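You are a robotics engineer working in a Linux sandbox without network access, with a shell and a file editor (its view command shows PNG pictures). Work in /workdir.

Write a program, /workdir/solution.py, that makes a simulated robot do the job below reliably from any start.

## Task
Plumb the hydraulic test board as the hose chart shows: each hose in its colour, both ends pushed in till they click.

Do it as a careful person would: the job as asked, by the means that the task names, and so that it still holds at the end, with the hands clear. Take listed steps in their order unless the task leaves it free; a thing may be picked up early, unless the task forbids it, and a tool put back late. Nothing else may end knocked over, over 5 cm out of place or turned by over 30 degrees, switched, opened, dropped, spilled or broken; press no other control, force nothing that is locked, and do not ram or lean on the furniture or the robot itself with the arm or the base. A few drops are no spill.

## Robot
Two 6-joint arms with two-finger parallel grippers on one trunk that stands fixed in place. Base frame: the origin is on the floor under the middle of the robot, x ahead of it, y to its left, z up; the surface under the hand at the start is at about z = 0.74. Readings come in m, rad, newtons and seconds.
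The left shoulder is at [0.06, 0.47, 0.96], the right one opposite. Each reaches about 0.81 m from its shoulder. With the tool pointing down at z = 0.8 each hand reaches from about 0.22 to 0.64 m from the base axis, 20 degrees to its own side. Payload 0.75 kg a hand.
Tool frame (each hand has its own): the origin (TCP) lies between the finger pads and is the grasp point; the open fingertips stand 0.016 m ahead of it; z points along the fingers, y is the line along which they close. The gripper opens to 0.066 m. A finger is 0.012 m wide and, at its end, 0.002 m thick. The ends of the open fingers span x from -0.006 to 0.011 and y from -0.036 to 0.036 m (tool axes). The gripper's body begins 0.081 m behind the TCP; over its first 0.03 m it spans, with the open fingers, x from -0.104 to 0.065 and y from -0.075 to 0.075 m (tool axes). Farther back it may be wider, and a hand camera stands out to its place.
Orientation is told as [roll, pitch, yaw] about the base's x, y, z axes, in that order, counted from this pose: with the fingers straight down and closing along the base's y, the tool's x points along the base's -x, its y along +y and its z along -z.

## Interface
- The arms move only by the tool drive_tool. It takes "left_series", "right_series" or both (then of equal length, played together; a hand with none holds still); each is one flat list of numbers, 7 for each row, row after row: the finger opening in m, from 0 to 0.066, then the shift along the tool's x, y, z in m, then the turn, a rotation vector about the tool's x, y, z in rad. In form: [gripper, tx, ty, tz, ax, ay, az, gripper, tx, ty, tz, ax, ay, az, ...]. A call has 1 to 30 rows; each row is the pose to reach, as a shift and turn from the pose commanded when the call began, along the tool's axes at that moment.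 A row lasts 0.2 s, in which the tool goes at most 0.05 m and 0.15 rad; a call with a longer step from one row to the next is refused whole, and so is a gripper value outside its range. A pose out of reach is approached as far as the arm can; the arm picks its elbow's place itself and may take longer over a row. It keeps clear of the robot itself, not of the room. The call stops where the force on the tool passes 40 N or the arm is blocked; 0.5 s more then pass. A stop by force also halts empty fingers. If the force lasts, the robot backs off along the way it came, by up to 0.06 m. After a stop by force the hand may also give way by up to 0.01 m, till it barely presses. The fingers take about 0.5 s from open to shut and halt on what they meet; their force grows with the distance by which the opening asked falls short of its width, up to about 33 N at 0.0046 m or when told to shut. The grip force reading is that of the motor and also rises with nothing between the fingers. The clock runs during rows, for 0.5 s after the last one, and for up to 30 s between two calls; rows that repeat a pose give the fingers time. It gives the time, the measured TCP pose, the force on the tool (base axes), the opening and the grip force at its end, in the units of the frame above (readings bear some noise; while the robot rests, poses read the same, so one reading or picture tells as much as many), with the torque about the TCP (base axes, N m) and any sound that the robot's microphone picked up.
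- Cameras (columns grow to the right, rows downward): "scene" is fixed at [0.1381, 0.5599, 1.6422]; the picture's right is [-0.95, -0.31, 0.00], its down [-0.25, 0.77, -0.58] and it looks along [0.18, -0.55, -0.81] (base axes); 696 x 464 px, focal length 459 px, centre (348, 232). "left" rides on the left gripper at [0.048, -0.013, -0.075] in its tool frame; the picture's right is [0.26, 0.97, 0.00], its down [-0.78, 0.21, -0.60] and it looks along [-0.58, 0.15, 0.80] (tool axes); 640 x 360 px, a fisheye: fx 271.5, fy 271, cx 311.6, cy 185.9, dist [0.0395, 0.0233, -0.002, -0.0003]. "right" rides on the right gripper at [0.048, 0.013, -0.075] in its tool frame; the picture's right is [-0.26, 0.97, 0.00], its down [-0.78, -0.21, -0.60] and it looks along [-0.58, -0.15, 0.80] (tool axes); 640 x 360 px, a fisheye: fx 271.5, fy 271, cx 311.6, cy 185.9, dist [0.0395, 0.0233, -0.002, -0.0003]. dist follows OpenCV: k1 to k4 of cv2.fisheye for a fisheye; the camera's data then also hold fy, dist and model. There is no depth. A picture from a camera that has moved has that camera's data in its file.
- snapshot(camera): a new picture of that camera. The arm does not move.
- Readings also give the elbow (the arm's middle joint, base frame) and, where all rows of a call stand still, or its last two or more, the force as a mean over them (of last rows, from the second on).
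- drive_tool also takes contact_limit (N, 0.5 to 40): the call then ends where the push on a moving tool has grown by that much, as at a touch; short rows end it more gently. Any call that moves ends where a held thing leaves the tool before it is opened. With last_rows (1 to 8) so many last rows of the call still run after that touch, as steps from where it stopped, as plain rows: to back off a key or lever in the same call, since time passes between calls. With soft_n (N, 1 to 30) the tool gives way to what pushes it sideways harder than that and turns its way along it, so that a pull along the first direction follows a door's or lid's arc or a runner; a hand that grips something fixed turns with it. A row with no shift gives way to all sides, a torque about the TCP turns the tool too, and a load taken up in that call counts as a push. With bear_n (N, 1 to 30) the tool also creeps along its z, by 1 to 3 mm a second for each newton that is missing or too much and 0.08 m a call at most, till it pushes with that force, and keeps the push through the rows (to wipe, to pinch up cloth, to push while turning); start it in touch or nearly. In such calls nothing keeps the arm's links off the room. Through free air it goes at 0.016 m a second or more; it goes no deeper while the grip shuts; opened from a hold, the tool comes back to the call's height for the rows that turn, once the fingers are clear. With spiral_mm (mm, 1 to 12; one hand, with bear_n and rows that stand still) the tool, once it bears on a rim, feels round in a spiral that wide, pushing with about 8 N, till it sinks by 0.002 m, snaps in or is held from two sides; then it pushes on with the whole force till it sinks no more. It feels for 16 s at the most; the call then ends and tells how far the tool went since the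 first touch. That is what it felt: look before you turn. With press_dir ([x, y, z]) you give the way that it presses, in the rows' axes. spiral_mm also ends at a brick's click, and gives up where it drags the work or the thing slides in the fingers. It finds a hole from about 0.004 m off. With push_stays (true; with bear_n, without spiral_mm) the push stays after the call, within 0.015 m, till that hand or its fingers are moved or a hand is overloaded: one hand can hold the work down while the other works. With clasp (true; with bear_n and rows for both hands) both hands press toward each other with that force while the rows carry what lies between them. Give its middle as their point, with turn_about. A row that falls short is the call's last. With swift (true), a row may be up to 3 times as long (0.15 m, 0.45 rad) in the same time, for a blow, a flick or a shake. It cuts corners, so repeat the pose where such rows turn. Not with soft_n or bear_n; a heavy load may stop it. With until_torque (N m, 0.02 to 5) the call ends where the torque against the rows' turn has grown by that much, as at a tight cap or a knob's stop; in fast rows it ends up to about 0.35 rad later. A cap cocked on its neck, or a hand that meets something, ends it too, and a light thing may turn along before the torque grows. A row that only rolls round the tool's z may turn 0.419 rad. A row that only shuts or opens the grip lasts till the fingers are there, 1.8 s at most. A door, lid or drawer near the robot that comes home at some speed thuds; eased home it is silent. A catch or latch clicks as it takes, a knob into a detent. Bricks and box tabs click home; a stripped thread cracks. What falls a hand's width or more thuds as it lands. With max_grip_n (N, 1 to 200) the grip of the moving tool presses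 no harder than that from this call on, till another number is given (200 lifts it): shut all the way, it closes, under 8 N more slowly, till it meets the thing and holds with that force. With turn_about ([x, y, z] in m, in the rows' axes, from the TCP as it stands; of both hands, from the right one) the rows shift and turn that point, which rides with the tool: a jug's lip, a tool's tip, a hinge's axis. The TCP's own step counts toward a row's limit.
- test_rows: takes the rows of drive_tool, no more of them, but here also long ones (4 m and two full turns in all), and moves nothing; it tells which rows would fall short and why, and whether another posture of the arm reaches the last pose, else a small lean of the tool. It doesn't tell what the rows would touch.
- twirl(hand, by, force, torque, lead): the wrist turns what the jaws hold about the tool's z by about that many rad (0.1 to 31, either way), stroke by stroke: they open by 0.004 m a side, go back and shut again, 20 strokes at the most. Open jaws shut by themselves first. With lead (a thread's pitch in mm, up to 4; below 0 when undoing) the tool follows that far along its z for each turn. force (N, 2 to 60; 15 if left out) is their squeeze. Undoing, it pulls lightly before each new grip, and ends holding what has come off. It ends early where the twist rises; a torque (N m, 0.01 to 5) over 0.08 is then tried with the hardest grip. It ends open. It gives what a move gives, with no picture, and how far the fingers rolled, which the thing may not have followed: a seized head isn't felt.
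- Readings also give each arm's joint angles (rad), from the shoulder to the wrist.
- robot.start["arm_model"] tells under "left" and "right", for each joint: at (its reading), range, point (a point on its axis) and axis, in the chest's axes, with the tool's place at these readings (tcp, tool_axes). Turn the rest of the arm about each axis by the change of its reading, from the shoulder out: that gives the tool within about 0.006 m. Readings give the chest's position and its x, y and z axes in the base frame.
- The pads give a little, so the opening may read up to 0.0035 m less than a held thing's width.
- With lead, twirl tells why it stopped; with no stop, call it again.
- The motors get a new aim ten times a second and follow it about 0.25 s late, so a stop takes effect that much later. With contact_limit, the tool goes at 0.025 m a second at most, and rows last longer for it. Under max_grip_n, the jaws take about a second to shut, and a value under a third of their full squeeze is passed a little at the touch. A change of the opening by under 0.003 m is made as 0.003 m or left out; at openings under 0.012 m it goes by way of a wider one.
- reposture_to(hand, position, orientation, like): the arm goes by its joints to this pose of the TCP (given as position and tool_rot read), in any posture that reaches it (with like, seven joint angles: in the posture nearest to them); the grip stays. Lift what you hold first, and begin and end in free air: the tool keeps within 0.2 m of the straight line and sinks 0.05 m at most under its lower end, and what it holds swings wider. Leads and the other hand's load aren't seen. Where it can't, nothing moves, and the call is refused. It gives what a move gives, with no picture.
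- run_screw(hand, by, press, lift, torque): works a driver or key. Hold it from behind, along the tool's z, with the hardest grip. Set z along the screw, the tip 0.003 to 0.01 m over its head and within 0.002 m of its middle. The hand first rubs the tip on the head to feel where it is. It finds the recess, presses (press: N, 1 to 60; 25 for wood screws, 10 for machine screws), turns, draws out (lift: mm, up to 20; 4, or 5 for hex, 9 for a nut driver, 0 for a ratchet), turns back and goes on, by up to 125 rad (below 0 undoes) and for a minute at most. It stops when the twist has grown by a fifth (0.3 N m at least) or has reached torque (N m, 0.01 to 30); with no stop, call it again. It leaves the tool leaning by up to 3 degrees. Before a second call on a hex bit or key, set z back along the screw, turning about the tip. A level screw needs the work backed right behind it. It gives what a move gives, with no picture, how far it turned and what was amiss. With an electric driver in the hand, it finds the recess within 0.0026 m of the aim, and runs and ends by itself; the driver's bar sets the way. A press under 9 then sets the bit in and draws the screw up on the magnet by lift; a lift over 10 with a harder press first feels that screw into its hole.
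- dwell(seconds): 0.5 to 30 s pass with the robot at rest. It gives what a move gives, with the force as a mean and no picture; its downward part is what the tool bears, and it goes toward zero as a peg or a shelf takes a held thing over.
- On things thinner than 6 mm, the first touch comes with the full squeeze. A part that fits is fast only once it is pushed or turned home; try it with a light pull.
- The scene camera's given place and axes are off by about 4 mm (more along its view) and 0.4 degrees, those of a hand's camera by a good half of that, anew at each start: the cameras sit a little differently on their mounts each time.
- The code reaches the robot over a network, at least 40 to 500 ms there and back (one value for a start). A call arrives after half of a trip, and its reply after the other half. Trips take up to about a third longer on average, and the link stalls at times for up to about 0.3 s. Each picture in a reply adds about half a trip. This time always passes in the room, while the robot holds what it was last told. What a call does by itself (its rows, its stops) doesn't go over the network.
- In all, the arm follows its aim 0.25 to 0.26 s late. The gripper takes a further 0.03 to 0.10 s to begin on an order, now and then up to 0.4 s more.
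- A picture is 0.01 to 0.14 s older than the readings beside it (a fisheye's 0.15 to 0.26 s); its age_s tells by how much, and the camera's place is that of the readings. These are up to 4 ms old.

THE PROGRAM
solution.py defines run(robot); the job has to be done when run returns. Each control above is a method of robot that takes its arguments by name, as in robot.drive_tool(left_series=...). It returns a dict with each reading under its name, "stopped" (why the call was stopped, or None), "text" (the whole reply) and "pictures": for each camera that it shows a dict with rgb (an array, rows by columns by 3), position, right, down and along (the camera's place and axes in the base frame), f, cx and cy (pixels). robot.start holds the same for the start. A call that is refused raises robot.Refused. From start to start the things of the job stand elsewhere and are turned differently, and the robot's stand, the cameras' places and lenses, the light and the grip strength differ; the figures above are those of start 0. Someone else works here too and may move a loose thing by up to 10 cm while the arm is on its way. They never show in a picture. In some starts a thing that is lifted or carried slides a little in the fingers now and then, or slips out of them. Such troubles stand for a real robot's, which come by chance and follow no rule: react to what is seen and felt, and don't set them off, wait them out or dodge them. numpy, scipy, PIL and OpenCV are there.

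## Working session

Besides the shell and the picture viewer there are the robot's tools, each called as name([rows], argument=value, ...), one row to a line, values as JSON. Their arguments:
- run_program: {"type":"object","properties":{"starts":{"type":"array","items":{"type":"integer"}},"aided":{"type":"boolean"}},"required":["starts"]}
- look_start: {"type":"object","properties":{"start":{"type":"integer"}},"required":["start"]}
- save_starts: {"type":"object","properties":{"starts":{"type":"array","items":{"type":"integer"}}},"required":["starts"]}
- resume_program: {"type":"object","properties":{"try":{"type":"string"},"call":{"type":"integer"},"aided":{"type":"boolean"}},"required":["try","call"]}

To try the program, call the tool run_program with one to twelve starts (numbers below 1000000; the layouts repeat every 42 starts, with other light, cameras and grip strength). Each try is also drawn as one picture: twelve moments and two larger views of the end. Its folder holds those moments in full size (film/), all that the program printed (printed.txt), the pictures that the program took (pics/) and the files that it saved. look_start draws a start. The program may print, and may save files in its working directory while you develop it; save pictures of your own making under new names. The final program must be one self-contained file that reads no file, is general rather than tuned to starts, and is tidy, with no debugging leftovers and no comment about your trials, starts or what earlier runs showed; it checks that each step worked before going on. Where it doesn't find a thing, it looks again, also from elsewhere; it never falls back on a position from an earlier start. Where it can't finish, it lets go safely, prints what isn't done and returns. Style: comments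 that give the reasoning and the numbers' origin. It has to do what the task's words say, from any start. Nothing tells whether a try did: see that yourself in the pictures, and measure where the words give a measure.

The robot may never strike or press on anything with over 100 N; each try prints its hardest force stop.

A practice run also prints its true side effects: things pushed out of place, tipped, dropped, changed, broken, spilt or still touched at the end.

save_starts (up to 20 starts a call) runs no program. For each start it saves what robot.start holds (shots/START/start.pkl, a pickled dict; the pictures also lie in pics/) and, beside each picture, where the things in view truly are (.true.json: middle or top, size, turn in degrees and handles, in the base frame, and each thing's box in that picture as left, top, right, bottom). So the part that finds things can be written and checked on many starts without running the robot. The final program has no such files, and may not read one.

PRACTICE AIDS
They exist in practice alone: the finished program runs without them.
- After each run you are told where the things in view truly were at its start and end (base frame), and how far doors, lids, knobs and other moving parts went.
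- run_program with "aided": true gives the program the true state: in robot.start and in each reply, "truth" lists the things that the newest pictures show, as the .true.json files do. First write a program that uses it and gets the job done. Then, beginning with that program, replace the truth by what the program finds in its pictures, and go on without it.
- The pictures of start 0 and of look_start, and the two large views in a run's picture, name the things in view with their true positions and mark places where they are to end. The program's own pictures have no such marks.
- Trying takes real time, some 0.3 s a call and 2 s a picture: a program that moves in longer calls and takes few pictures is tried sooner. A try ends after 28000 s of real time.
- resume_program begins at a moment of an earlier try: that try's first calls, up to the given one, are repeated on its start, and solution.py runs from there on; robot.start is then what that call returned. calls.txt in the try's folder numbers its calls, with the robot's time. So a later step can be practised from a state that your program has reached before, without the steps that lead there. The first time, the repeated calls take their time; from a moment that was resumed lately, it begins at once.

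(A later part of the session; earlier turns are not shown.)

```bash
cd /workdir; cat src/70_hand.py
```

```text
# ------------------------------------------------------------------ one hand's skills
# A plug lies level and goes in upright.  Pinched with the fingers at 52 degrees to it, the hand
# clears the table at the pick by its one camera, and the board at the port by the other.

FIRM_ANGLE, FIRM_BACK = 52 * DEG, 0.0235    # the grip for plugging: angle, distance from the tip
# At a port near the board's edge the hand may lie flatter, so it may stand steeper at the pick; a
# grip farther back raises it at the port, to the same end.  Rows: angle, distance from the tip, cost.
FIRM_GRIPS = [(FIRM_ANGLE, FIRM_BACK, 0), (57 * DEG, FIRM_BACK, 1), (63 * DEG, FIRM_BACK, 2),
              (60 * DEG, 0.0265, 2.5), (70 * DEG, FIRM_BACK, 3)]
# Any other grip only serves to move a plug, and may take it by the hose just behind it.
LOOSE_GRIPS = [(angle * DEG, back, cost + more)
               for angle, cost in ((52, 0), (70, 0), (90, 0), (110, 0.1), (128, 0.3), (35, 0.5))
               for back, more in ((FIRM_BACK, 0), (0.03, 0.4), (0.042, 1.5), (0.055, 2.5))]
PINCH = np.array([0.0, 0, 0.0137])          # where a plug's axis crosses the pads, tool frame
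STRADDLE, NARROW = 0.024, 0.017             # openings that leave 6 and 2.5 mm on each side of a plug
BACK_OFF = 0.03                             # takes the open fingers well off a plug
WINDOW = np.array([0.024, 0, 0.016])        # the camera sees freely past this point by the fingertips
# A plug scores 0.6 to 0.85.  Other things reach 0.6 in one far picture, but only 0.5 in two near ones.
GOOD_SCORE, FAIR_SCORE = 0.65, 0.52
LYING_Z = 0.0061                            # height of a plug's axis when it lies on a flat of its collar
COLOURS = sorted({colour for colour, _, _ in CHART})
TETHERED = (0, 0.92)                        # heights for a plug whose other end is in a port
SUNK = 0.0013                               # taps on a rim agree to 0.7 mm; the bore takes 2 mm and more
# Where to try for the bore, along and across the fingers (mm).  Its funnel is good for 2 mm, and
# the plug's place in the fingers is least sure along the camera's line of sight.
SEARCH = [(0, 0), (2.3, 0), (-2.3, 0), (0, -2.3), (0, 2.3), (4.6, 0), (-4.6, 0),
          (2.6, 2.4), (-2.6, -2.4), (2.6, -2.4), (-2.6, 2.4), (6.9, 0), (-6.9, 0)]


def frames(z, x):
    """Right-handed axes with this z, and x as near the given one as can be."""
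    z, x = np.broadcast_arrays(unit(z), np.asarray(x, float))
    x = unit(x - dot(x, z)[..., None] * z)
    return np.stack([x, np.cross(z, x), z], -1)


def dipping(direction, dip):
    return np.cos(dip)[..., None] * heading(direction) + np.sin(dip)[..., None] * DOWN


def level(v):
    return unit(v * np.array([1, 1, 0]) + [1e-9, 0, 0])


def grasp_poses(plug, angle, back, roll, flip, deeper):
    """Tool poses that pinch a plug `back` from its tip.  `angle` lies between fingers and plug,
    `roll` tips the hand sideways from overhead, and `flip` puts the camera on the hose's side."""
    rolled = frames(plug.axis, UP + [1e-3, 0, 0]) @ about(2, roll)
    axes = rolled @ about(1, -angle) @ about(2, np.pi * flip)
    return plug.tip - back[:, None] * plug.axis - deeper[:, None] * rolled[..., 0] - axes @ PINCH, axes


def gripped(angle, back):
    """A plug in the tool frame, as such a grip holds it."""
    axis = about(1, angle) @ UP
    return Plug(PINCH + back * axis, axis)


def holding(held, tips, axes, toward):
    """Tool poses that put the held plug's tip at `tips`, pointing along `axes`, with the fingers
    pointing as near `toward` as that leaves them."""
    tool = frames(axes, toward) @ frames(held.axis, np.array([0, 0, 1.0])).T
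    return tips - tool @ held.tip, tool


def downward(axes, roll):
    """The way down across each axis, turned about it by `roll`."""
    return (frames(axes, DOWN) @ about(2, roll))[..., 0]


def options(*choices):
    """All combinations of (value, cost) choices: one array of values for each, and the summed cost."""
    table = np.array(list(itertools.product(*choices)), float)
    return (*table[:, :, 0].T, table[:, :, 1].sum(1))


def both_ways(*choices):
    return [(sign * degrees * DEG, cost) for degrees, cost in choices for sign in ((1, -1) if degrees else (1,))]


def clearance(points, others):
    """Level distance from each point to the nearest of the others."""
    return np.min(norm((points[..., None, :] - others)[..., :2]), -1, initial=1.0)


def hose_shows(view, points):
    pixels = view.project(points)
    return np.max([view.read(view.colour(c), pixels) for c in COLOURS], 0) * view.read(view.free, pixels) > 0.5


class Hand:
    def __init__(self, arm, room):
        self.arm, self.room, self.board = arm, room, room.board
        self.held, self.colour = None, None     # the plug in the fingers, in the tool frame
        self.firm = False                       # whether that is the grip for plugging
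        self.hoses = self.lumps = np.zeros((0, 3))      # what lies on this hand's side of the table
        self.awkward = np.zeros((0, 3))         # places where no firm grip was to be had

    def spot(self, x, outward, z=TABLE_Z):
        """A point of the board frame, with y counted toward this hand's side."""
        return self.board.to_base(np.stack(np.broadcast_arrays(x, outward * self.arm.outward, z), -1))

    def go_home(self):
        if np.abs(self.arm.q - self.arm.home).max() > 0.05:
            self.room.travel(self.arm, self.arm.home, self.held)

    def shift(self, by, pace=0.012, **more):
        position, axes = self.arm.pose
        return self.arm.move(self.arm.posture(position + by, axes), pace=pace, **more)

    def shifted(self, posture, by):
        _, _, position, axes = chain(self.arm.shoulder, posture)
        return nearest_posture(self.arm.shoulder, position + by, axes, posture)

    def carried(self):
        """The held plug in the base frame."""
        position, axes = self.arm.pose
        return Plug(position + axes @ self.held.tip, axes @ self.held.axis, 1, self.held.roll)

    # -------------------------------------------------------------- finding

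    def face(self, target, sight, distance, like=None, along=None):
        """Turn the camera on `target` along about this line of sight, if there is room for that.
        The gap between the fingers can be laid `along` a direction from the target."""
        spin, tip, tilt, far, cost = options(
            [(a, 0 if along is None else 3 * abs(a)) for a in np.arange(-6, 6) * 30 * DEG],
            both_ways((0, 0), (20, 0.6), (40, 1.5)), both_ways((0, 0), (20, 0.6), (40, 1.5)),
            [(distance, 0), (distance + 0.06, 0.7)])
        camera = self.arm.mount[0]
        ray = unit(WINDOW - camera)
        axes = (frames(sight, [1, 0, 0] if along is None else -along) @ about(0, tip) @ about(1, tilt)
                @ about(2, spin) @ frames(ray, [1, 0, 0]).T)
        positions = target - dot(axes, (camera + far[:, None] * ray)[:, None])
        _, posture = self.room.best(self.arm, positions, axes, cost, like)
        return posture is not None and self.room.travel(self.arm, posture, opening=OPEN, rest=SETTLE)

    def view(self, *where):
        """A picture from there, or None.  Plugs that are home are masked in it, with 2 mm to
        spare, so that none is taken for a loose one."""
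        if not self.face(*where):
            return None
        view = self.arm.look()
        circle = heading(np.arange(8) * np.pi / 4)
        hull = np.concatenate([r * circle + z * UP for r, z in ((0.009, 0), (0.009, 0.023), (0.005, 0.03))])
        for port in map(self.board.port, self.room.seated):
            if (port - view.position) @ view.axes[:, 2] > 0.02:
                view.hide(port + hull)
        return view

    def empty_ports(self):
        """The ports whose rings show, which a plug's collar would cover.  Hoses hide some of
        them, so the hand looks from its own side and from the front."""
        empty = set()
        for direction in (-self.arm.outward * np.pi / 2, 0):
            if self.face(self.spot(0.07, 0.06, PORT_Z), dipping(direction, 60 * DEG), 0.3):
                indices, _ = measure_rings(self.arm.look(), self.board.to_base(PORT_POINTS), 0.002)
                log('  rings at', [PORT_NAMES[k] for k in indices])  # dev
                empty |= {PORT_NAMES[k] for k in indices}
        return empty

    def survey(self):
        """Look over this side of the table and note where hoses and their thicker plugs lie."""
        view = self.view(self.spot(-0.015, 0.28), DOWN, 0.29, self.arm.home, heading(self.board.place[2]))
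        if view:
            grid = self.spot(*np.meshgrid(np.arange(-0.09, 0.3, 0.002), np.arange(0.18, 0.38, 0.002)), TABLE_Z + 0.004)
            shows = hose_shows(view, grid)
            self.hoses = grid[shows][::2]
            self.lumps = grid[cv2.erode(shows.astype(np.uint8), np.ones((4, 4), np.uint8), borderValue=0) > 0]
        return view

    def ill_placed(self, tips, axes):
        """Penalty for plugs that would reach into the board or the table, and less for floating ones."""
        points = np.stack([tips, tips - NIPPLE_END * axes, tips - BODY_END * axes])
        gap = (points[..., 2] - self.room.ground(points) - [[0.001], [0.004], [0.004]]).min(0)
        return 0.3 * ramp(gap, 0, -0.01) + 0.1 * ramp(gap, 0.008, 0.04)

    def lying(self, tips, axes):
        """Penalty for plugs that don't lie flat on the table."""
        return ((tips[:, 2] - TABLE_Z - LYING_Z) / 0.025) ** 2 + (axes[:, 2] / 0.6) ** 2

    def loose(self, points):
        """Which points are over the table and apart from every plug that is home."""
        seated = np.reshape([self.board.port(name) for name in self.room.seated], (-1, 3))
        x, y, _ = self.board.from_base(points).T
        return (np.abs(y) < 0.5) & (x > -0.15) & (x < 0.4) & ((clearance(points, seated) > 0.014) | (points[:, 2] < 0.77))

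    def plugs_in(self, views, colour, allowed=None, flat=False):
        def passes(points):
            return self.loose(points) & (allowed(points) if allowed else True)

        levels, dips = ([0.746], [0]) if flat else ([0.746, 0.758, 0.772, 0.786, 0.8], [0, 0.45, 0.9])
        plugs = find_plugs(views, colour, levels, dips, passes, self.lying if flat else self.ill_placed)
        return [p for p in plugs if passes(p.middle[None])[0]]

    def close_look(self, colour, plug, like):
        """Two near pictures from either side of the plug, and its pose from both."""
        along = level(plug.axis)
        sight = unit(DOWN + 0.15 * along)
        views = [self.view(plug.middle, turn(side * 0.33 * along) @ sight, 0.14, like) for side in (-1, 1)]
        views = [v for v in views if v]
        if not views:
            return None, []
        near = refine_plug(views, colour, plug, 0.004, 0.15, self.ill_placed, rounds=16)
        if near.score < GOOD_SCORE:
            near = max([near, *self.plugs_in(views, colour, lambda p: norm(p - plug.middle) < 0.04)],
                       key=lambda p: p.score)
        log('  close look', show(near), tell(self.arm, colour, near))  # dev
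        # A white plug on the pale manifold scores as little as 0.54, but there it has just been laid.
        expected = plug.score == 1 and norm(near.middle - plug.middle) < 0.02
        return (near if near.score > FAIR_SCORE - 0.07 * expected else None), views

    def crowded(self, views, plug, opening):
        """Whether another hose runs alongside where the fingers would sweep it up with the plug."""
        if plug.at(FIRM_BACK)[2] > TABLE_Z + 0.012 or self.room.ground(plug.middle) > TABLE_Z:
            return False
        back, aside = np.meshgrid(np.linspace(0.016, 0.034, 7), np.linspace(0.0082, opening / 2 + 0.0015, 5))
        across = np.cross(UP, level(plug.axis))
        for side in (-across, across):
            points = (plug.at(back[..., None]) + aside[..., None] * side) * [1, 1, 0] + (TABLE_Z + 0.003) * UP
            view = max(views, key=lambda v: (v.position - plug.middle) @ side)
            if hose_shows(view, points).any(0).mean() > 0.5:
                return True
        return False

    # -------------------------------------------------------------- picking

    def grasp_for(self, plug, firm_grips, views=()):
        """The best grasp as (posture, opening, whether it serves for plugging, its values), or None.
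        One of the `firm_grips` comes first, if any are given."""
        firm, grips = bool(firm_grips), np.array(firm_grips or LOOSE_GRIPS)
        which, *values, cost = options(
            list(enumerate(grips[:, 2])), both_ways((0, 0), (15, 0.3), (30, 0.6), (45, 1.2), (60, 1.8)),
            [(0, 0)] if firm else [(0, 0), (1, 0.1)], [(0.004, 0), (0.002, 0.2), (0, 0.4)])
        values = [*grips[which.astype(int), :2].T, *values]
        # The fingertips may just touch what the plug lies on, even if it seems to lie a little low.
        body = plug.at(FIRM_BACK)
        low = min(0, body[2] - self.room.ground(body) - LYING_Z) - 0.001
        ways = [(opening, low) for opening in (STRADDLE, NARROW) if not (views and self.crowded(views, plug, opening))]
        if len(ways) < 2: log('  crowded', len(ways))  # dev
        if not firm:
            # Fingertips that stay 3 mm up pass over a hose, and still get the plug's widest line.
            ways += [(STRADDLE, low + 0.004), (STRADDLE, low)]
        for opening, room in ways:
            index, posture = self.room.best(self.arm, *grasp_poses(plug, *values), cost,
                                            opening=opening, finger_room=room)
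            if posture is not None:
                return posture, opening, firm, [v[index:index + 1] for v in values]
        return self.grasp_for(plug, (), views) if firm else None

    def pick(self, colour, plug, firm_grips):
        """Take hold of a plug that was seen about there.  Tells whether the hand went down for it."""
        grasp = self.grasp_for(plug, firm_grips)
        plug, views = self.close_look(colour, plug, grasp[0] if grasp else None)
        trailing, self.room.trailing = self.room.trailing, None     # the fingers go round this hose
        grasp = plug and self.grasp_for(plug, firm_grips, views)
        if grasp:
            self.take(colour, plug, views, *grasp)
            if firm_grips and not (self.held and self.firm):
                self.awkward = np.r_[self.awkward, [plug.middle]]
        self.room.trailing = None if self.held else trailing
        return bool(grasp)

    def take(self, colour, plug, views, posture, opening, firm, values):
        arm = self.arm
        fingers = chain(arm.shoulder, posture)[3][:, 1]
        above = unit(UP - fingers[2] * fingers)             # the fingers straddle the plug all this way
        if not self.room.travel(arm, self.shifted(posture, 0.025 * above), opening=opening, rest=SETTLE):
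            return
        views.append(arm.look())
        plug = refine_plug(views, colour, plug, 0.0012, 0.04, self.ill_placed)
        now = plug_scores(views[-1:], colour, plug.tip[None], plug.axis[None], plug.roll, 0.001)[0]
< truncated lines 274-329 >
... heights, pace=0.025, rest=2)
            log('  dangle', show(self.carried()), posture.round(2))  # dev
        return self.still_held()

    def place_for(self, middles, directions, cost):
        """The posture that lays the held plug down at the best of these places, and that plug."""
        cost = cost + 2 * (norm(middles[:, None, :2] - self.awkward[:, :2]) < 0.025).sum(1)
        which, roll, extra = options(list(enumerate(cost)), both_ways((0, 0), (15, 0.3), (30, 0.8), (45, 1.5)))
        axes, middles = heading(directions[which.astype(int)]), middles[which.astype(int)]
        tips = middles * [1, 1, 0] + np.outer(self.room.ground(middles) + LYING_Z, UP) + axes * PLUG_LENGTH / 2
        positions, tools = holding(self.held, tips, axes, downward(axes, roll))
        for lift in (0.001, 0.004, 0.008, 0.016):
            index, posture = self.room.best(self.arm, positions + lift * UP, tools, extra,
                                            opening=STRADDLE, finger_room=0)
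            if posture is not None:
                return posture, Plug(tips[index], axes[index], 1)
        return None, None

    def lay(self, middles, directions, cost, tethered=False, heights=(0, 1.1)):
        """Lay the held plug down, the hose in line behind it.  Gives the plug as it should lie."""
        posture, plug = self.place_for(middles, directions, cost)
        if posture is None:
            log('NO PLACE')  # dev
            return None
        if not tethered:
            tail = plug.middle - 0.3 * plug.axis            # a little too far, so that it is drawn straight
            if not self.dangle(tail * [1, 1, 0] + self.room.ground(tail) * UP, plug.axis, heights):
                return None
        if not self.room.travel(self.arm, self.shifted(posture, 0.03 * UP), self.held, TETHERED, pace=0.025, rest=0):
            return None
        self.arm.move(posture, pace=0.008)
        if not self.still_held():
            return None
        self.let_go(UP)
        log('  laid', show(plug), posture.round(2))  # dev
        self.lumps = np.r_[self.lumps, plug.at(np.linspace(0.01, 0.03, 3)[:, None])]
        return plug

    def park(self, outward, heights=(0, 1.1)):
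        """Lay a free hose on this side like the others: plug toward the robot, in a clear place
        about that far out."""
        x, y, swing, cost = options([(x, 8 * x) for x in np.arange(-0.03, 0.09, 0.02)],
                                    [(y, 12 * abs(outward - y)) for y in np.arange(0.22, 0.365, 0.02)], [(0, 0)])
        middles, direction = self.spot(x, y), self.board.place[2] + np.pi + swing
        lane = middles[:, None] - heading(direction)[:, None] * np.arange(0.03, 0.16, 0.015)[:, None]
        cost += (4 * ramp(clearance(middles, self.hoses), 0.028, 0.01) + 4 * ramp(clearance(middles, self.lumps), 0.045, 0.02)
                 + 1.5 * ramp(clearance(lane, self.lumps).min(1), 0.025, 0.01))
        return self.lay(middles, direction, cost, heights=heights)

    def landings(self, name, reach):
        """Places, directions and costs for the loose end of a hose that is in this port.  Hoses on
        the table run across it, which does no harm; other plugs and the board's blocks do."""
        directions = self.board.place[2] + self.arm.outward * np.arange(60, 110, 4) * DEG
        middles = self.board.port(name) * [1, 1, 0] + reach * heading(directions) + (TABLE_Z + LYING_Z) * UP
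        local = self.board.from_base(middles)
        return middles, directions, (
            3 * ramp(clearance(middles, self.lumps), 0.045, 0.015) + 8 * np.abs(local[:, 0] - 0.02)
            + 2 * ramp(block_distance(local, BOARD_BLOCKS[2:]), 0.04, 0) + 3 * ramp(local[:, 0], -0.02, -0.06))

    def landing(self, name):
        """The best place for the end that a hose's own arch puts down 0.17 m from this port."""
        middles, _, cost = self.landings(name, 0.17)
        return middles[cost.argmin()]

    def put_aside(self, anchor):
        """Lay the held plug where it can be taken afresh; `anchor` is the port of its other end."""
        if not self.still_held():
            return None
        plug = self.lay(*self.landings(anchor, 0.21), tethered=True) if anchor else self.park(0.29)
        self.set_down()
        return plug

    def set_down(self):
        """If a plug is still held, lower it to whatever is under it, as far as there is room, and let go."""
        if not self.still_held():
            return
        path = [self.shifted(self.arm.q, drop * DOWN) for drop in np.arange(0, 0.3, 0.005)]
        fingers, body, _ = self.room.gaps(self.arm, np.nan_to_num(path), STRADDLE, self.held)
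        clear = np.cumprod(np.isfinite(path).all(1) & (np.minimum(fingers, body) > 0.004))
        if clear.sum() > 1:
            self.arm.move(path[clear.sum() - 1], pace=0.02)
        self.let_go(UP)

    # -------------------------------------------------------------- plugging

    def firm_grips(self, name):
        """The grips that leave the hand room at this port, even if they come out 2 degrees steeper
        and 1.5 mm nearer the tip."""
        def fits(angle, back, _):
            return self.port_posture(name, gripped(angle + 2 * DEG, back - 0.0015), self.board.port(name)) is not None

        return FIRM_GRIPS[:1] + [grip for grip in FIRM_GRIPS[1:] if fits(*grip)]

    def port_posture(self, name, held, other_end):
        """The posture with the held plug home in this port.  The hand leans over its own side,
        and the hose, which runs to `other_end`, should pass beside the hand's broad rail."""
        arm, port = self.arm, self.board.port(name)
        directions = -arm.outward * np.arange(0, 135, 5) * DEG
        positions, axes = holding(held, port + SEAT_DEPTH * DOWN, DOWN, heading(directions))
        q = np.nan_to_num(inverse(arm.shoulder, positions, axes)[:, 0])
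        # With the wrist stretched, small steps of the tool take large ones of its joints.
        stretched = ramp(q[:, 4], 0.4, 0.15)
        over_hand = ramp(np.arccos(-heading(directions) @ level(other_end - port)), 80 * DEG, 35 * DEG)
        like = inverse(arm.shoulder, self.spot(0, 0.1, 0.8), leaning(-arm.outward * 45 * DEG, FIRM_ANGLE))[0]
        _, backed_off = self.room.rate(arm, positions - BACK_OFF * axes[..., 2], axes, STRADDLE, 0.001)
        cost = 3 * stretched + 2 * over_hand + np.where(np.isfinite(backed_off).any(1), 0, 5)
        cost[stand_gap(arm, q, 0.018) < 0] = np.inf         # the push aims that much deeper than it gets
        return self.room.best(arm, positions, axes, cost, like, opening=STRADDLE, finger_room=0.001)[1]

    def follow_slide(self, view):
        """Follow a plug that has slid in the fingers, and give how far it went."""
        slides = np.linspace(-0.012, 0.012, 49)
        tips = self.held.tip + slides[:, None] * self.held.axis
        position, tool = view.tool
        scores = plug_scores([view], self.colour, position + tips @ tool.T,
                             np.tile(tool @ self.held.axis, (len(tips), 1)), 0.26, 0.0008)
        k = int(scores.argmax())
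        log('  hold: slide %.1f score %.2f w %.4f' % (slides[k] * 1000, scores[k], self.arm.width), tell(self.arm, self.colour, self.carried()))  # dev
        if abs(slides[k]) > 0.001:
            self.held = Plug(tips[k], self.held.axis)
        return abs(slides[k])

    def port_in(self, view, name):
        """Where the port is by the rings near it in this picture, trusting the calibration to 1 mm."""
        ports, port = self.board.to_base(PORT_POINTS), self.board.port(name)
        ports = ports[norm(ports - port) < 0.09]
        indices, pixels = measure_rings(view, ports, 0.006)

        def residuals(x):
            return np.r_[(view.project(ports[indices] + x) - pixels).ravel(), x / 0.001]

        shift = robust_fit(residuals, np.zeros(3), rounds=2, scale=3)
        log('  rings', len(indices), (shift * 1000).round(1))  # dev
        return port + shift

    def upright(self, tip, toward, like):
        """The posture that holds the plug upright with its tip at this point."""
        return nearest_posture(self.arm.shoulder, *holding(self.held, tip, DOWN, toward), like)

    def give(self):
        """How far each joint yields to a newton that pushes the held plug's tip up."""
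        lever = self.arm.pose[1] @ self.held.tip
        return jacobian(self.arm.shoulder, self.arm.q).T @ np.r_[DOWN, np.cross(lever, DOWN)] / STIFFNESS

    def tap(self, point, toward):
        """Feel for the bore at this point.  A hand that veers on the rim under load tips the plug
        in the fingers.  So the tip comes down with hardly any force, and then the shoulder alone
        presses, with 10 N, while the joints beyond are aimed at the middle of their friction."""
        arm = self.arm
        lifted = self.carried().tip * [1, 1, 0] + (point[2] + 0.008) * UP
        tips = [lifted] * int(lifted[2] > self.carried().tip[2]) + [
            point + h * UP for h in (0.012, 0.012, 0.007, 0.003, 0, -0.002, -0.002)]
        aims = arm.aims([self.upright(tip, toward, arm.q) for tip in tips])
        eased = aims[-1] - arm.friction * arm.way * [0, 0, 1, 1, 1, 1]
        arm.send(np.r_[aims, [eased + self.give() * [0, load, *[0.8 * load] * 4] for load in (3, 6, 10, 10)]])
        return self.carried().tip

    def push(self, rows, toward):
        """Move the tip through rows of (point, newtons that it may meet).  Each joint is sent ahead
        by what it will yield under that load, or the hand would veer off and tip the plug over."""
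        arm = self.arm
        path = [self.upright(point, toward, arm.q) for point, _ in rows]
        arm.send(arm.aims(path) + np.outer([load for _, load in rows], self.give()))

    def push_home(self, port, toward):
        """From the mouth of the bore.  A plug that is askew jams, so then the hand rocks it."""
        tip, snaps = self.carried().tip, self.arm.sounds.count("snap")
        # Under load the hand veers forward, by 0.4 mm in a good push and 2 mm in one that jams.
        home = np.r_[tip[:2], port[2] - SEAT_DEPTH] - 0.0007 * toward
        self.push([(tip + share * (home - tip), load) for share, load in ((0.3, 12), (0.7, 17), (1, 22), (1, 22))], toward)
        self.note('push', port, toward)  # dev
        for way in (toward, np.cross(UP, toward)):
            if self.arm.sounds.count("snap") == snaps:
                self.push([(home + mm / 1000 * way, 22) for mm in (-1.5, -3, -3, -1.5, 0, 1.5, 3, 3, 1.5, 0)], toward)
                self.note('rock', port, toward)  # dev

    def note(self, tag, port, toward):  # dev
        d = (self.carried().tip - port) * 1000; log('  %-6s tip %.1f %.1f %.1f' % (tag, d @ toward, d @ np.cross(UP, toward), d[2]), self.arm.force)  # dev

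    def plug_in(self, name, other_end, heights):
        """Put the held plug into a port.  True once it has clicked and the fingers are off it."""
        arm = self.arm
        posture = self.port_posture(name, self.held, other_end)
        if posture is None:
            log('NO PORT POSTURE')  # dev
            return False
        toward = level(chain(arm.shoulder, posture)[3][:, 2])
        log('  port', name, 'az %.0f' % (azimuth(toward) / DEG), posture.round(2))  # dev
        port, snaps = self.board.port(name), arm.sounds.count("snap")
        over = self.upright(port + 0.045 * UP, toward, posture)
        if not self.room.travel(arm, over, self.held, heights, pace=0.025, rest=0):
            return False
        # A plug that a push has shifted in the fingers is askew as well, and has to be taken afresh.
        for tolerated in (np.inf, 0.002):
            arm.move(self.upright(port + 0.02 * UP, toward, posture), pace=0.012, rest=SETTLE)
            view = arm.look()
            if not (self.still_held() and self.follow_slide(view) < tolerated and self.holds_firmly()):
                break
            port = self.port_in(view, name)
            rim = self.find_bore(port, toward)
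            if rim and arm.sounds.count("snap") == snaps:
                self.push_home(np.r_[port[:2], rim], toward)
            if arm.sounds.count("snap") > snaps:
                arm.relax()
                self.room.seated[name] = self.colour
                self.let_go(-arm.pose[1][:, 2])
                return True
            self.shift(0.015 * UP, pace=0.005, rest=0, learn=False)
            if not rim:
                break
        return False

    def find_bore(self, port, toward):
        """Tap round the port till the tip sinks in, and give the rim's level as felt, or None.
        The first tap is meant for the rim: the tip's height is known to 1 mm only, and it sinks
        by no more than 2 to 4 mm before it meets the catch.  Each tap lands about 1 mm off its
        aim, so it is the landings that count as tried."""
        across = np.cross(UP, toward)
        points = port + np.array(SEARCH) / 1000 @ [toward, across]
        # The first tap tends to land wide of the shoulder, so it is aimed at that side of the rim.
        aim = port + np.copysign(0.0048, across @ (port - self.arm.shoulder)) * across
        landings, lead = np.zeros((0, 3)), np.zeros(3)
        for _ in range(15):
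            tip = self.tap(aim + lead, toward)
            self.note('tap', port, toward)  # dev
            landings = np.r_[landings, [tip]]
            rim = landings[:, 2].max()
            if tip[2] < rim - SUNK:
                return rim
            untried = points[clearance(points, landings[landings[:, 2] > rim - SUNK]) > 0.0013]
            if not len(untried) or abs(rim - port[2]) > 0.005:
                break
            lead += (aim - tip) * [0.3, 0.3, 0]
            aim = np.r_[untried[0, :2], rim]
        return None

    def unplug(self, name):
        """Take the plug out of this port again.  True once it is in the fingers."""
        arm, port, grip = self.arm, self.board.port(name), gripped(FIRM_ANGLE, FIRM_BACK)
        colour, pops = self.room.seated.pop(name), arm.sounds.count("pop")
        posture = self.port_posture(name, grip, self.board.port("stick rod"))
        if posture is not None:
            fingers = chain(arm.shoulder, posture)[3][:, 2]
            if self.room.travel(arm, self.shifted(posture, -BACK_OFF * fingers), opening=STRADDLE):
                arm.move(posture, pace=0.005, rest=SETTLE)
                arm.grip(0)
                self.held, self.colour = grip, colour
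                self.push([(port + mm / 1000 * UP, load) for mm, load in (
                    (-8, -8), (-6, -14), (-3, -20), (0, -20), (4, -20), (10, -10), (20, 0), (30, 0))], level(fingers))
                log('  unplug', self.carried().tip - port, arm.width)  # dev
                if self.still_held() and arm.sounds.count("pop") > pops:
                    return True
                self.let_go(-fingers)
        self.room.seated[name] = colour
        return False
```

```bash
cd /workdir; cat src/80_job.py dev/go.py
```

```text
# ------------------------------------------------------------------ the order of work
# Each hand starts in the middle of the board and works outward, so it never has to reach
# through a finished hose.  Neither reaches the far ports of the other, so hoses that lie on
# the wrong side are passed over first, while the manifold's top is still bare.

ROWS = {"left": CHART[4::-1], "right": CHART[5:]}

# Where to look when a hose isn't at its side's usual place (x, y outward in the board frame).
LOOKOUTS = [(0.06, 0.22), (0.06, 0.33), (0.02, 0.12), (0.2, 0.28), (0.15, 0.1), (0.03, -0.05), (0.0, 0.42), (-0.09, 0.2)]


class Job:
    def __init__(self, robot):
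        self.robot, self.board = robot, Board()
        self.room = Room(self.board)
        self.hands = [Hand(Arm(robot, side), self.room) for side in ("left", "right")]
        self.resting = []                   # the near ends that the last survey showed

    # -------------------------------------------------------------- getting ready

    def calibrate(self):
        arms = [hand.arm for hand in self.hands]
        calibration = Calibration(arms, self.board)
        for arm in arms:
            calibration.add(arm.view_of(self.robot.start["pictures"][arm.side]))
        for arm in arms[::-1]:
            if not arm.swing(arm.aims([arm.home])[0]):
                arm.move(arm.home)
        for hand in self.hands:
            arm, greys = hand.arm, []
            for higher in (0, 0.03, 0.06):
                for x, y, z, inward, lean, roll in CALIBRATION_POSES:
                    axes = leaning(-arm.outward * inward * DEG, lean * DEG) @ about(2, arm.outward * roll * DEG)
                    _, posture = self.room.best(arm, hand.spot(x, y, z + higher)[None], axes[None])
                    if posture is not None and arm.move(posture, rest=SETTLE):
                        view = arm.look()
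                        if calibration.add(view):
                            greys += self.manifold_greys(view)
                if calibration.count(arm) >= 5:
                    break
            else:
                return False
            if greys:
                arm.gains = 1 / np.median(greys, 0)
            log(arm.side, (arm.errors * np.repeat([57.3, 57.3, 1000, 57.3, 1000], 3)).round(1), self.board.place, arm.gains.round(3))  # dev
            hand.go_home()
        log(np.array([np.sqrt((m ** 2).mean()) for m in calibration.misses(np.r_[arms[0].errors, arms[1].errors, self.board.place])]).round(2))  # dev
        return True

    def manifold_greys(self, view):
        """The bare metal between the ports is grey, so its tint is the camera's."""
        points = self.board.to_base([(0, y, PORT_Z) for y in np.linspace(-0.114, 0.114, 7)])
        samples = view.read(view.rgb, view.project(points)).astype(float)[view.sees(points) > 0.9]
        return [rgb / rgb.mean() for rgb in samples if rgb.min() > 60 and rgb.max() < 240]

    # -------------------------------------------------------------- finding and taking

    def near_ends(self, hand, view, colour):
        """The plugs of this colour that lie toward the robot on a hand's side: the clear ones,
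        innermost first, and then the doubtful ones."""
        def beside(points):
            x, y, _ = self.board.from_base(points).T
            return (y * hand.arm.outward > 0.18) & (x < 0.19)

        plugs = hand.plugs_in([view], colour, beside, flat=True) if view else []
        log(' near ends', colour, [show(p) for p in plugs])  # dev
        return sorted((p for p in plugs if p.score > FAIR_SCORE),
                      key=lambda p: (-min(p.score, GOOD_SCORE), abs(p.middle[1] - self.board.place[1])))

    def free_ends(self, hand, colour):
        """Ends of a hose that is in no port yet: from the usual view, then from farther afield."""
        self.resting = self.near_ends(hand, hand.survey(), colour)
        yield from self.resting
        for x, y in LOOKOUTS:
            view = hand.view(hand.spot(x, y), DOWN, 0.22)
            plugs = hand.plugs_in([view], colour) if view else []
            log(' lookout', x, y, [show(p) for p in plugs])  # dev
            yield from (p for p in plugs if p.score > FAIR_SCORE)

    def tethered_ends(self, hand, colour, anchor, expected):
        """The loose end of the hose in port `anchor`, as against those of other hoses of its colour.
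        They lie where they lay before, or too far off: a hose leaves each plug straight before it bends,
        and what is left of it has to span the rest."""
        port = self.board.port(anchor)
        top = port * [1, 1, 0] + (PLUG_TOP + 0.03) * UP

        def belongs(plug):
            return norm(plug.at(PLUG_LENGTH + 0.03) - top) < HOSE_LENGTH - 0.03 and not any(
                norm(plug.middle - other.middle) < 0.02 and plug.axis @ other.axis > 0.8 for other in self.resting)

        around_port = [port + 0.14 * heading(azimuth(expected - port) + a * DEG) for a in (0, 50, -50, 100, -100, 180)]
        for spot in [expected, *around_port]:
            view = hand.view(spot * [1, 1, 0] + 0.755 * UP, DOWN, 0.22, hand.arm.home)
            plugs = hand.plugs_in([view], colour, lambda p: norm(p - port) < HOSE_LENGTH + 0.03) if view else []
            log(' loose end?', [show(p) + tell(hand.arm, colour, p) for p in plugs])  # dev
            yield from sorted((p for p in plugs if p.score > FAIR_SCORE and belongs(p)),
                              key=lambda p: -p.score - 0.2 * p.axis @ level(p.middle - port))

    def fetch(self, hand, colour, firm_grips, search, known=None):
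        """Take a plug.  A failed grasp may have moved things, so the search then starts afresh.
        No place is tried more than twice, and two searches that find nothing are enough."""
        tried, in_vain = [], 0
        for _ in range(7):
            for plug in itertools.chain([known] if known and not tried else [], search()):
                if sum(norm(plug.middle - place) < 0.015 for place in tried) < 2:
                    tried.append(plug.middle)
                    if hand.pick(colour, plug, firm_grips):
                        break
            else:
                in_vain += 1
            if hand.held or in_vain == 2:
                break
        return bool(hand.held)

    # -------------------------------------------------------------- passing over

    def give(self, colour, giver, taker):
        """Lay one end of a hose along the manifold, where both hands reach.  Gives that plug."""
        log('== give', colour, giver.arm.side)  # dev
        laid = None
        if self.fetch(giver, colour, (), lambda: self.free_ends(giver, colour)):
            middles = taker.spot(-0.005, np.linspace(-0.1, 0.1, 11), PORT_Z)
            across = np.full(len(middles), self.board.place[2] + taker.arm.outward * np.pi / 2)
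            laid = giver.lay(middles, across, 15 * np.abs(middles[:, 1] - 0.05 * taker.arm.outward))
            giver.set_down()
        giver.go_home()
        return laid

    def receive(self, colour, taker, laid):
        """Take that end, lift the hose clear of the board and lay it with the taker's own."""
        log('== receive', colour, taker.arm.side)  # dev
        taker.survey()
        if self.fetch(taker, colour, (), lambda: self.ends_on_board(taker, colour), laid):
            taker.park(0.36, heights=(1.0, 1.1))    # as far out as the table allows, clear of loose ends
            taker.set_down()
        taker.go_home()

    def ends_on_board(self, hand, colour):
        for x, y in ((0, 0), (0, 0.1), (0, -0.1), (0.1, 0)):
            view = hand.view(hand.spot(x, y, 0.76), DOWN, 0.2)
            plugs = hand.plugs_in([view], colour, lambda p: np.abs(self.board.from_base(p)[:, 1]) < 0.18) if view else []
            log(' on board', x, y, [show(p) for p in plugs])  # dev
            yield from (p for p in plugs if p.score > FAIR_SCORE)

    def passes(self):
        """The hoses that lie on the wrong side, as (colour, giver, taker), the last needed first."""
        ends, spare = {colour: [] for colour in COLOURS}, {}
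        for hand in self.hands:
            view = hand.survey()
            for colour in COLOURS:
                # A straight hose shows the end that points at the robot.  A curled one may show its
                # other end as well, so such ends count less.
                ends[colour] += [(p.score - 0.12 * (p.axis[0] > 0), hand) for p in self.near_ends(hand, view, colour)]
            hand.go_home()
        for colour, hand in itertools.product(COLOURS, self.hands):
            # The chart tells how many hoses there are, so that many of the best fits are taken as real.
            real = sorted(ends[colour], key=lambda end: -end[0])[:sum(row[0] == colour for row in CHART)]
            spare[hand, colour] = sum(end[1] is hand for end in real) - sum(row[0] == colour for row in ROWS[hand.arm.side])
        passes = []
        for taker, giver in (self.hands[::-1], self.hands):
            for colour in dict.fromkeys(row[0] for row in ROWS[taker.arm.side][::-1]):
                # A hose that the giver has no use for is worth a search even if it wasn't seen.
                unused = all(row[0] != colour for row in ROWS[giver.arm.side])
                count = (max if unused else min)(spare[giver, colour], -spare[taker, colour])
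                passes += [(colour, giver, taker)] * count
        log('== passes', [(c, g.arm.side) for c, g, _ in passes])  # dev
        return passes

    def share_out(self):
        """Pass hoses over, and count again, till each side has the ones it needs."""
        for _ in range(3):
            passes = self.passes()
            if not passes:
                break
            for colour, giver, taker in passes:
                self.receive(colour, taker, self.give(colour, giver, taker))
                checkpoint(self)  # dev

    # -------------------------------------------------------------- plumbing

    def connect(self, hand, colour, *ports):
        """Plug in one hose, an end at a time.  An end that won't go in is laid down and taken afresh.
        If the second end can't be got at, the hose is lifted out by the first, for a new start."""
        room, known = self.room, None
        for _ in range(8):
            name = next((name for name in ports if name not in room.seated), None)
            anchor = next((name for name in ports if name in room.seated), None)
            if name is None:
                break
            log('== plug', colour, name, 'anchor', anchor)  # dev
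            landing = room.trailing[1] if room.trailing else hand.landing(anchor or name)
            search = (lambda: self.tethered_ends(hand, colour, anchor, landing)) if anchor else (
                lambda: self.free_ends(hand, colour))
            if not self.fetch(hand, colour, hand.firm_grips(name), search, known):
                room.trailing = None
                if not (anchor and hand.unplug(anchor)):
                    break
                known = hand.park(0.29, heights=(1.0, 1.1))
                hand.set_down()
                continue
            if hand.firm and anchor:
                hand.plug_in(name, self.board.port(anchor), TETHERED)
            elif hand.firm:
                # Lifted clear and lowered again, the other end lands where it can be taken.  On the
                # way to the port it slides by about 3 cm toward the board and away from the plug.
                landing, pointing = hand.landing(name), hand.carried().axis
                over = landing + 0.03 * (level(landing - self.board.port(name)) + level(pointing))
                log('  landing', landing.round(3))  # dev
                if hand.dangle(over, pointing) and hand.plug_in(name, landing, (0, 0)):
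                    room.trailing = name, landing
            known = hand.put_aside(anchor)
            checkpoint(self)  # dev
        room.trailing = None

    def inspect(self, hand):
        """Strike off the plugs that have come out again."""
        log('== inspect', hand.arm.side)  # dev
        for name in hand.empty_ports():
            self.room.seated.pop(name, None)

    def missing(self, rows):
        return [row for row in rows if not all(name in self.room.seated for name in row[1:])]

    def plumb(self, hand):
        """Connect a hand's hoses, always the innermost that is missing, in two goes each at most."""
        goes = []
        while row := next((row for row in self.missing(ROWS[hand.arm.side]) if goes.count(row) < 2), None):
            goes.append(row)
            pops = hand.arm.sounds.count("pop")
            self.connect(hand, *row)
            if hand.arm.sounds.count("pop") > pops:         # the sound of a plug that is pulled out
                self.inspect(hand)
        hand.go_home()

    def work(self):
        if not self.calibrate():
            print("The board's ports could not be found.")
            return
        checkpoint(self)  # dev
        self.share_out()
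        checkpoint(self)  # dev
        self.plumb_all()

    def plumb_all(self):
        for _ in range(2):
            for hand in self.hands:
                self.plumb(hand)
            for hand in self.hands:
                self.inspect(hand)
                hand.go_home()
            if not self.missing(CHART):
                break

    def finish(self):
        for hand in self.hands:
            hand.set_down()
            hand.go_home()
        for colour, one, other in self.missing(CHART):
            print(f"Not done: the {colour} hose from {one} to {other}.")
        if not self.missing(CHART):
            print("All hoses are in, and each end has clicked.")


def run(robot):
    job = Job(robot)
    for step in (job.work, job.finish):
        try:
            step()
        except (robot.Refused, ValueError) as error:
            log(traceback.format_exc())  # dev
            print("Stopped early:", error)


_final_run = run
DROPS = {}
_travel = Room.travel
def _dropping_travel(self, arm, goal, load=None, heights=(0, 1.1), **how):
    if load is not None and DROPS and arm.width > 0.001 and np.isfinite(goal).all() and DROPS['rng'].random() < DROPS['p']:
        path = arm.route(self.way(arm, goal, arm.width, load, heights), 0.025); f = DROPS['rng'].uniform(0.1, 1.0)
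        arm.send(arm.aims(path[:int(len(path) * f) + 1])); arm.grip(0.03); arm.send(arm.aims([arm.q] * 4)); arm.grip(0)
        log('DEVDROP %.2f' % f, self.board.from_base(arm.pose[0]).round(3), 'w', arm.width)
    return _travel(self, arm, goal, load, heights, **how)
Room.travel = _dropping_travel
def run(robot):
    cfg = CFG
    k = os.getcwd().split('start')[-1]; k = int(k) if k.isdigit() else -1
    LIMIT[0] = cfg.get('limit', 1e9)
    if k in cfg.get('drops', {}): DROPS.update(p=cfg['drops'][k], rng=np.random.default_rng(k + cfg.get('seed', 0)))
    if k in cfg:
        job = restore(robot, *cfg[k]); LIMIT[0] = robot.start.get('t', 0) + cfg.get('limit', 1e9)
        exec(cfg.get('do', 'job.plumb_all(); job.finish()'))
    elif k in cfg.get('do', {}):
        job = Job(robot); job.calibrate(); checkpoint(job); exec(cfg['do'][k])
    else:
        _final_run(robot)
    log('END')
```

```bash
cd /workdir; sed -n 268,335p src/70_hand.py; cat src/60_room.py
```

```text
        above = unit(UP - fingers[2] * fingers)             # the fingers straddle the plug all this way
        if not self.room.travel(arm, self.shifted(posture, 0.025 * above), opening=opening, rest=SETTLE):
            return
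        views.append(arm.look())
        plug = refine_plug(views, colour, plug, 0.0012, 0.04, self.ill_placed)
        now = plug_scores(views[-1:], colour, plug.tip[None], plug.axis[None], plug.roll, 0.001)[0]
        log('  above', show(plug), 'now %.2f' % now, 'firm' if firm else 'LOOSE', (np.ravel(values) * [57.3, 1000, 57.3, 1, 1000]).round(), opening, posture.round(2))  # dev
        if now < 0.65 * plug.score:                         # it is no longer where it was
            return
        position, axes = (v[0] for v in grasp_poses(plug, *values))
        arm.move(arm.posture(position, axes), pace=0.006, rest=SETTLE)
        miss = position - arm.pose[0]
        if norm(miss[:2]) > 0.002 or not -0.004 < miss[2] < 0.002:
            arm.move(arm.posture(position + 0.012 * above, axes), pace=0.012, rest=0, learn=False)
            arm.move(arm.posture(position + miss * [0.7, 0.7, 0.4], axes), pace=0.005, rest=SETTLE, learn=False)
        views.append(arm.look())
        plug = refine_plug(views, colour, plug, 0.001, 0.03, self.ill_placed)
        position, axes = views[-1].tool
        arm.grip(0)
        # The pads draw the plug onto their middle plane.
        self.held = Plug((plug.tip - position) @ axes * [1, 0, 1], plug.axis @ axes * [1, 0, 1], roll=plug.roll)
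        self.colour, self.firm = colour, firm and self.holds_firmly()
        log('  picked', show(plug), tell(arm, colour, plug), 'miss', (miss * 1000).round(1), inhand(self.held), 'y %.1f' % ((plug.at(0.023) - position) @ axes[:, 1] * 1000), 'w', arm.width)  # dev
        if not 0.001 < arm.width < 0.0135:                  # nothing, or a hose along with the plug
            self.let_go(above)
            return
        self.lumps = self.lumps[norm(self.lumps - plug.middle) > 0.025]
        self.shift(0.03 * above, rest=0)
        self.still_held()

    def holds_firmly(self):
        """Whether the pads are well over the plug's body, which reads 0.0105 across its flats."""
        back, deeper, _ = (self.held.tip - PINCH) @ frames(self.held.axis, [1, 0, 0])[:, [2, 0, 1]]
        return self.arm.width > 0.0095 and 0.017 < back < 0.0305 and deeper > -0.0032

    def still_held(self):
        if self.arm.width < 0.001:
            if self.held: log('LOST')  # dev
            self.held = None
        return self.held is not None

    def let_go(self, away):
        self.arm.grip(STRADDLE)
        self.held = None
        self.shift(BACK_OFF * away, rest=0)

    # -------------------------------------------------------------- carrying and laying down

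    def dangle(self, over, pointing, heights=(0, 1.1)):
        """Lift the held end till the other hangs just above `over`.  That end hangs 0.2 m lower,
        and from 0.13 m behind a level plug to 0.06 m behind an upright one."""
        swing, dip, roll, short, cost = options(
            both_ways((0, 0), (20, 0.3), (40, 0.8), (70, 2)), [(d * DEG, cost) for d, cost in ((0, 2), (20, 0), (45, 0), (65, 0))],
            both_ways((0, 0), (25, 0.3), (50, 0.8)), [(0, 0), (0.04, 1.5), (0.08, 3), (0.14, 5)])
        direction = azimuth(pointing) + swing
        axes = dipping(direction, dip)
        tips = over + heading(direction) * (0.13 - 0.045 * dip + short)[:, None] + 0.215 * UP
        _, posture = self.room.best(self.arm, *holding(self.held, tips, axes, downward(axes, roll)), cost,
                                    opening=STRADDLE)
        if posture is None: log('NO DANGLE')  # dev
        if posture is not None:
            self.room.travel(self.arm, posture, self.held, heights, pace=0.025, rest=2)
            log('  dangle', show(self.carried()), posture.round(2))  # dev
        return self.still_held()

    def place_for(self, middles, directions, cost):
        """The posture that lays the held plug down at the best of these places, and that plug."""
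        cost = cost + 2 * (norm(middles[:, None, :2] - self.awkward[:, :2]) < 0.025).sum(1)


# ------------------------------------------------------------------ keeping clear
# Everything fixed is a block that stands on the floor: x from, x to, y from, y to, top, in the
# board frame.  The hand is a cloud of points on its skin.

def around(x, y, half, top):
    return x - half, x + half, y - half, y + half, top


BOARD_BLOCKS = [
    (-1, 1, -1, 1, TABLE_Z), (-0.045, 0.255, -0.175, 0.175, PLATE_Z),
    (-0.026, 0.016, -0.155, 0.155, PORT_Z),                                         # manifold
    *[(0.016, 0.036, y - 0.013, y + 0.013, 0.774) for y in (0.038, -0.038, -0.114)],   # valves
    (0.09, 0.13, 0.106, 0.154, PORT_Z), (0.045, 0.09, 0.117, 0.143, 0.778),         # pump, motor
    (0.156, 0.239, 0.083, 0.163, PORT_Z), around(0.222, 0.142, 0.01, 0.79),         # tank, cap
    *[(0.072, 0.168, y - 0.013, y + 0.013, PORT_Z) for y in (0.035, -0.045, -0.125)],  # cylinders
    *[(0.168, 0.225, y - 0.006, y + 0.006, 0.771) for y in (0.035, -0.045, -0.125)]]   # their rods
# The chart leans back, so it is a flight of steps; then the wall and the neighbours' things.
ROOM_BLOCKS = [
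    *[(x, 1, -0.215, 0.215, top) for x, top in ((0.278, 0.8), (0.3, 0.87), (0.324, 0.94), (0.348, 1.05))],
    (0.435, 1, -1, 1, 3), (0.295, 1, -1, -0.405, 1.05), (-0.05, 1, -1, -0.55, 0.95), (-0.05, 1, 0.56, 1, 0.9)]
STAND = [(-1, 0.19, -1, 1, 0.835)]          # the slab that the arms stand on, in the base frame
SEAT_DEPTH = NIPPLE_END                     # a plug is home when its collar meets the port
PLUG_TOP = PORT_Z + PLUG_LENGTH - SEAT_DEPTH


def block_distance(points, blocks):
    """Distance from each point to the nearest block; negative inside one."""
    x, y, z = (points[..., k, None].astype(np.float32) for k in range(3))
    x0, x1, y0, y1, top = np.array(blocks, np.float32).T
    dx, dy, dz = np.maximum(x0 - x, x - x1), np.maximum(y0 - y, y - y1), z - top
    outside = np.sqrt(np.maximum(dx, 0) ** 2 + np.maximum(dy, 0) ** 2 + np.maximum(dz, 0) ** 2)
    return (outside + np.minimum(np.maximum(np.maximum(dx, dy), dz), 0)).min(-1)


def hand_points(opening):
    """Tool-frame points of the fingers, and of the body with its rail and its two cameras."""
    z = np.array([0.016, 0.008, 0, -0.008, -0.016, -0.024, -0.034, -0.05, -0.075])
    near, far, thick = (np.interp(-z, [-0.016, 0.02, 0.05, 0.08], v) for v in (
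        [-0.006, -0.012, -0.027, -0.027], [0.01, 0.018, 0.025, 0.025], [0.002, 0.018, 0.026, 0.04]))
    spare = 0.004 * ramp(z, 0.008, -0.016)      # for the arm's misses; only the tips may touch things
    near, far, thick = near - spare, far + spare, thick + spare
    fingers = [np.c_[x, side * (opening / 2 + y), z] for side in (-1, 1) for x, y in (
        (near, 0 * z), (far, 0 * z), (near, thick), (far, thick), ((near + far) / 2, thick))]
    body = [(x, y, z) for profile, half, count in (
        ([(-0.022, -0.081), (0.022, -0.081), (-0.022, -0.102), (0.022, -0.102)], 0.075, 9),
        ([(-0.099, -0.095), (-0.062, -0.112), (-0.11, -0.117), (-0.073, -0.135)], 0.021, 3),
        ([(0.057, -0.072), (0.065, -0.085), (0.043, -0.076)], 0.023, 5),
        ([(x, z) for x in (-0.04, 0.035) for z in (-0.135, -0.152, -0.17, -0.2, -0.23)], 0.035, 3))
        for x, z in profile for y in np.linspace(-half, half, count)]
    return np.concatenate(fingers), np.array(body)


def placed(points, origin, axes):
    return origin[..., None, :] + points @ np.swapaxes(axes, -1, -2)


def stand_gap(arm, q, lower=0.0):
    """The robot keeps off its own stand by where it reads the hand to be, so that has to fit too."""
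    _, _, tcp, axes = chain(arm.nominal, q - arm.errors[:6])
    return block_distance(placed(hand_points(0)[1], tcp + lower * DOWN, axes), STAND).min(-1)


class Room:
    def __init__(self, board):
        self.board = board
        self.seated = {}                    # port: colour of the plug in it
        self.trailing = None                # port and loose end of a hose that is half done

    def ground(self, points):
        """Height of what lies under each point."""
        p, b = self.board.from_base(points)[..., None, :], np.array(BOARD_BLOCKS)
        over = (p[..., 0] > b[:, 0]) & (p[..., 0] < b[:, 1]) & (p[..., 1] > b[:, 2]) & (p[..., 1] < b[:, 3])
        return np.where(over, b[:, 4], TABLE_Z).max(-1)

    def distance(self, points, spare=0.0):
        """Distance to all that is hard, with `spare` more round the plugs that are home."""
        plugs = [around(*PORTS[name], COLLAR_R + spare, PLUG_TOP + 2 * spare) for name in self.seated]
        return np.minimum(block_distance(self.board.from_base(points), BOARD_BLOCKS + ROOM_BLOCKS + plugs),
                          block_distance(points, STAND))

    def hose_distance(self, points):
        """Distance to the arches of the hoses on the board, which rise to about 0.91."""
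        spans = [(PORTS[a], PORTS[b], (0.87, 0.9, 0.91, 0.915, 0.91, 0.9, 0.87))
                 for _, a, b in CHART if a in self.seated and b in self.seated]
        if self.trailing:
            port, end = self.trailing
            spans.append((PORTS[port], self.board.from_base(end)[:2], (0.86, 0.875, 0.87, 0.85, 0.82, 0.78, 0)))
        arches = [around(*xy, 0.01, top) for a, b, tops in spans for xy, top in zip(np.linspace(a, b, 7), tops)]
        return block_distance(self.board.from_base(points), arches + [(9, 9, 9, 9, 0)])

    def gaps(self, arm, q, opening, load=None):
        """For postures q: the room left at the fingers, at the rest of the arm, and to the hoses."""
        elbow, wrist, tcp, axes = chain(arm.shoulder, q)
        fingers, body = hand_points(opening)
        if load is not None:
            fingers = np.r_[fingers, [load.tip, load.at(NIPPLE_END)]]
        fingers, body = placed(fingers, tcp, axes), placed(body, tcp, axes)
        forearm = wrist[..., None, :] + np.linspace(0, 1, 6)[:, None] * (elbow - wrist)[..., None, :]
        return (self.distance(fingers).min(-1),
                np.min([self.distance(body, 0.004).min(-1), self.distance(forearm).min(-1) - 0.04,
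                        stand_gap(arm, q)], 0),
                np.minimum(self.hose_distance(fingers).min(-1), self.hose_distance(body).min(-1)))

    def rate(self, arm, positions, axes, opening=OPEN, finger_room=0.012):
        """Postures (n, 2, 6) for tool poses and how awkward each is; infinite if it won't do."""
        q = inverse(arm.shoulder, positions, axes)
        spare = spare_range(q)
        usable = np.nan_to_num(spare, nan=-1).min(-1) > 0.08
        fingers, body, hoses = self.gaps(arm, q[usable], opening)
        cost = np.full(usable.shape, np.inf)
        cost[usable] = np.where(
            (fingers > finger_room) & (body > 0.004),
            ramp(spare[usable], 0.45, 0).sum(-1) + ramp(body, 0.02, 0) + 2 * ramp(hoses, 0.01, -0.03), np.inf)
        return q, cost

    def best(self, arm, positions, axes, cost=0.0, like=None, **room):
        """Index and posture of the easiest of these tool poses, or (None, None)."""
        q, total = self.rate(arm, *np.broadcast_arrays(positions, axes[..., 0])[:1], axes, **room)
        total += np.reshape(cost, (-1, 1)) + 0.15 * np.nan_to_num(
            np.abs(q - (arm.q if like is None else like)).sum(-1) + np.abs(q[..., 3]))
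        i, j = np.unravel_index(total.argmin(), total.shape)
        return (i, q[i, j]) if np.isfinite(total[i, j]) else (None, None)

    def way(self, arm, goal, opening, load, heights):
        """The postures of the shortest way to `goal` that keeps clear.  If need be the hand first
        rises, to somewhere between `heights`; with a lower one above zero it has to."""
        def trouble(stops):
            path = np.concatenate([arm.line(a, b, 10) for a, b in zip([arm.q, *stops], stops)])
            fingers, body, hoses = self.gaps(arm, path, opening, load)
            steps = norm(np.diff(chain(arm.shoulder, np.r_[arm.q[None], path])[2], axis=0))
            steps += 0.1 * np.abs(np.diff(np.r_[arm.q[None], path], axis=0)).max(1)
            gap = np.minimum(fingers, body)
            return steps @ (1 + 20 * ramp(gap, 0.025, 0) ** 2 + 500 * ramp(gap, 0.002, -0.01)
                            + 30 * ramp(hoses, 0.02, -0.01))

        low = max(heights[0], min(arm.pose[0][2], chain(arm.shoulder, goal)[2][2]))
        levels = [h for h in (0.82, 0.86, 0.9, 0.95, 1.01, 1.06) if low < h < heights[1]]
        ways = [[arm.raised(arm.q, h), arm.raised(goal, h), goal] for h in levels]
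        if not (heights[0] and ways):
            ways.append([goal])
        if heights[1] > 1:
            ways += [[arm.raised(arm.q, h), arm.home, arm.raised(goal, h), goal] for h in levels[-2:] or [0]]
        stops = min(ways, key=trouble)
        if trouble(stops) > 4: log('TROUBLE', trouble(stops), len(stops))  # dev
        return [b for a, b in zip([arm.q, *stops], stops) if np.abs(a - b).max() > 1e-3] or [goal]

    def travel(self, arm, goal, load=None, heights=(0, 1.1), **how):
        """Go to a posture.  If the hand meets something, it rises and tries once more, slowly."""
        if not np.isfinite(goal).all():
            return False
        opening = max(arm.width, how.get("opening", 0))
        for _ in range(2):
            if arm.move(*self.way(arm, goal, opening, load, heights), **how):
                return True
            arm.move(arm.raised(arm.q, arm.pose[0][2] + 0.03), pace=0.01)
            how["pace"] = 0.015
        return False
```

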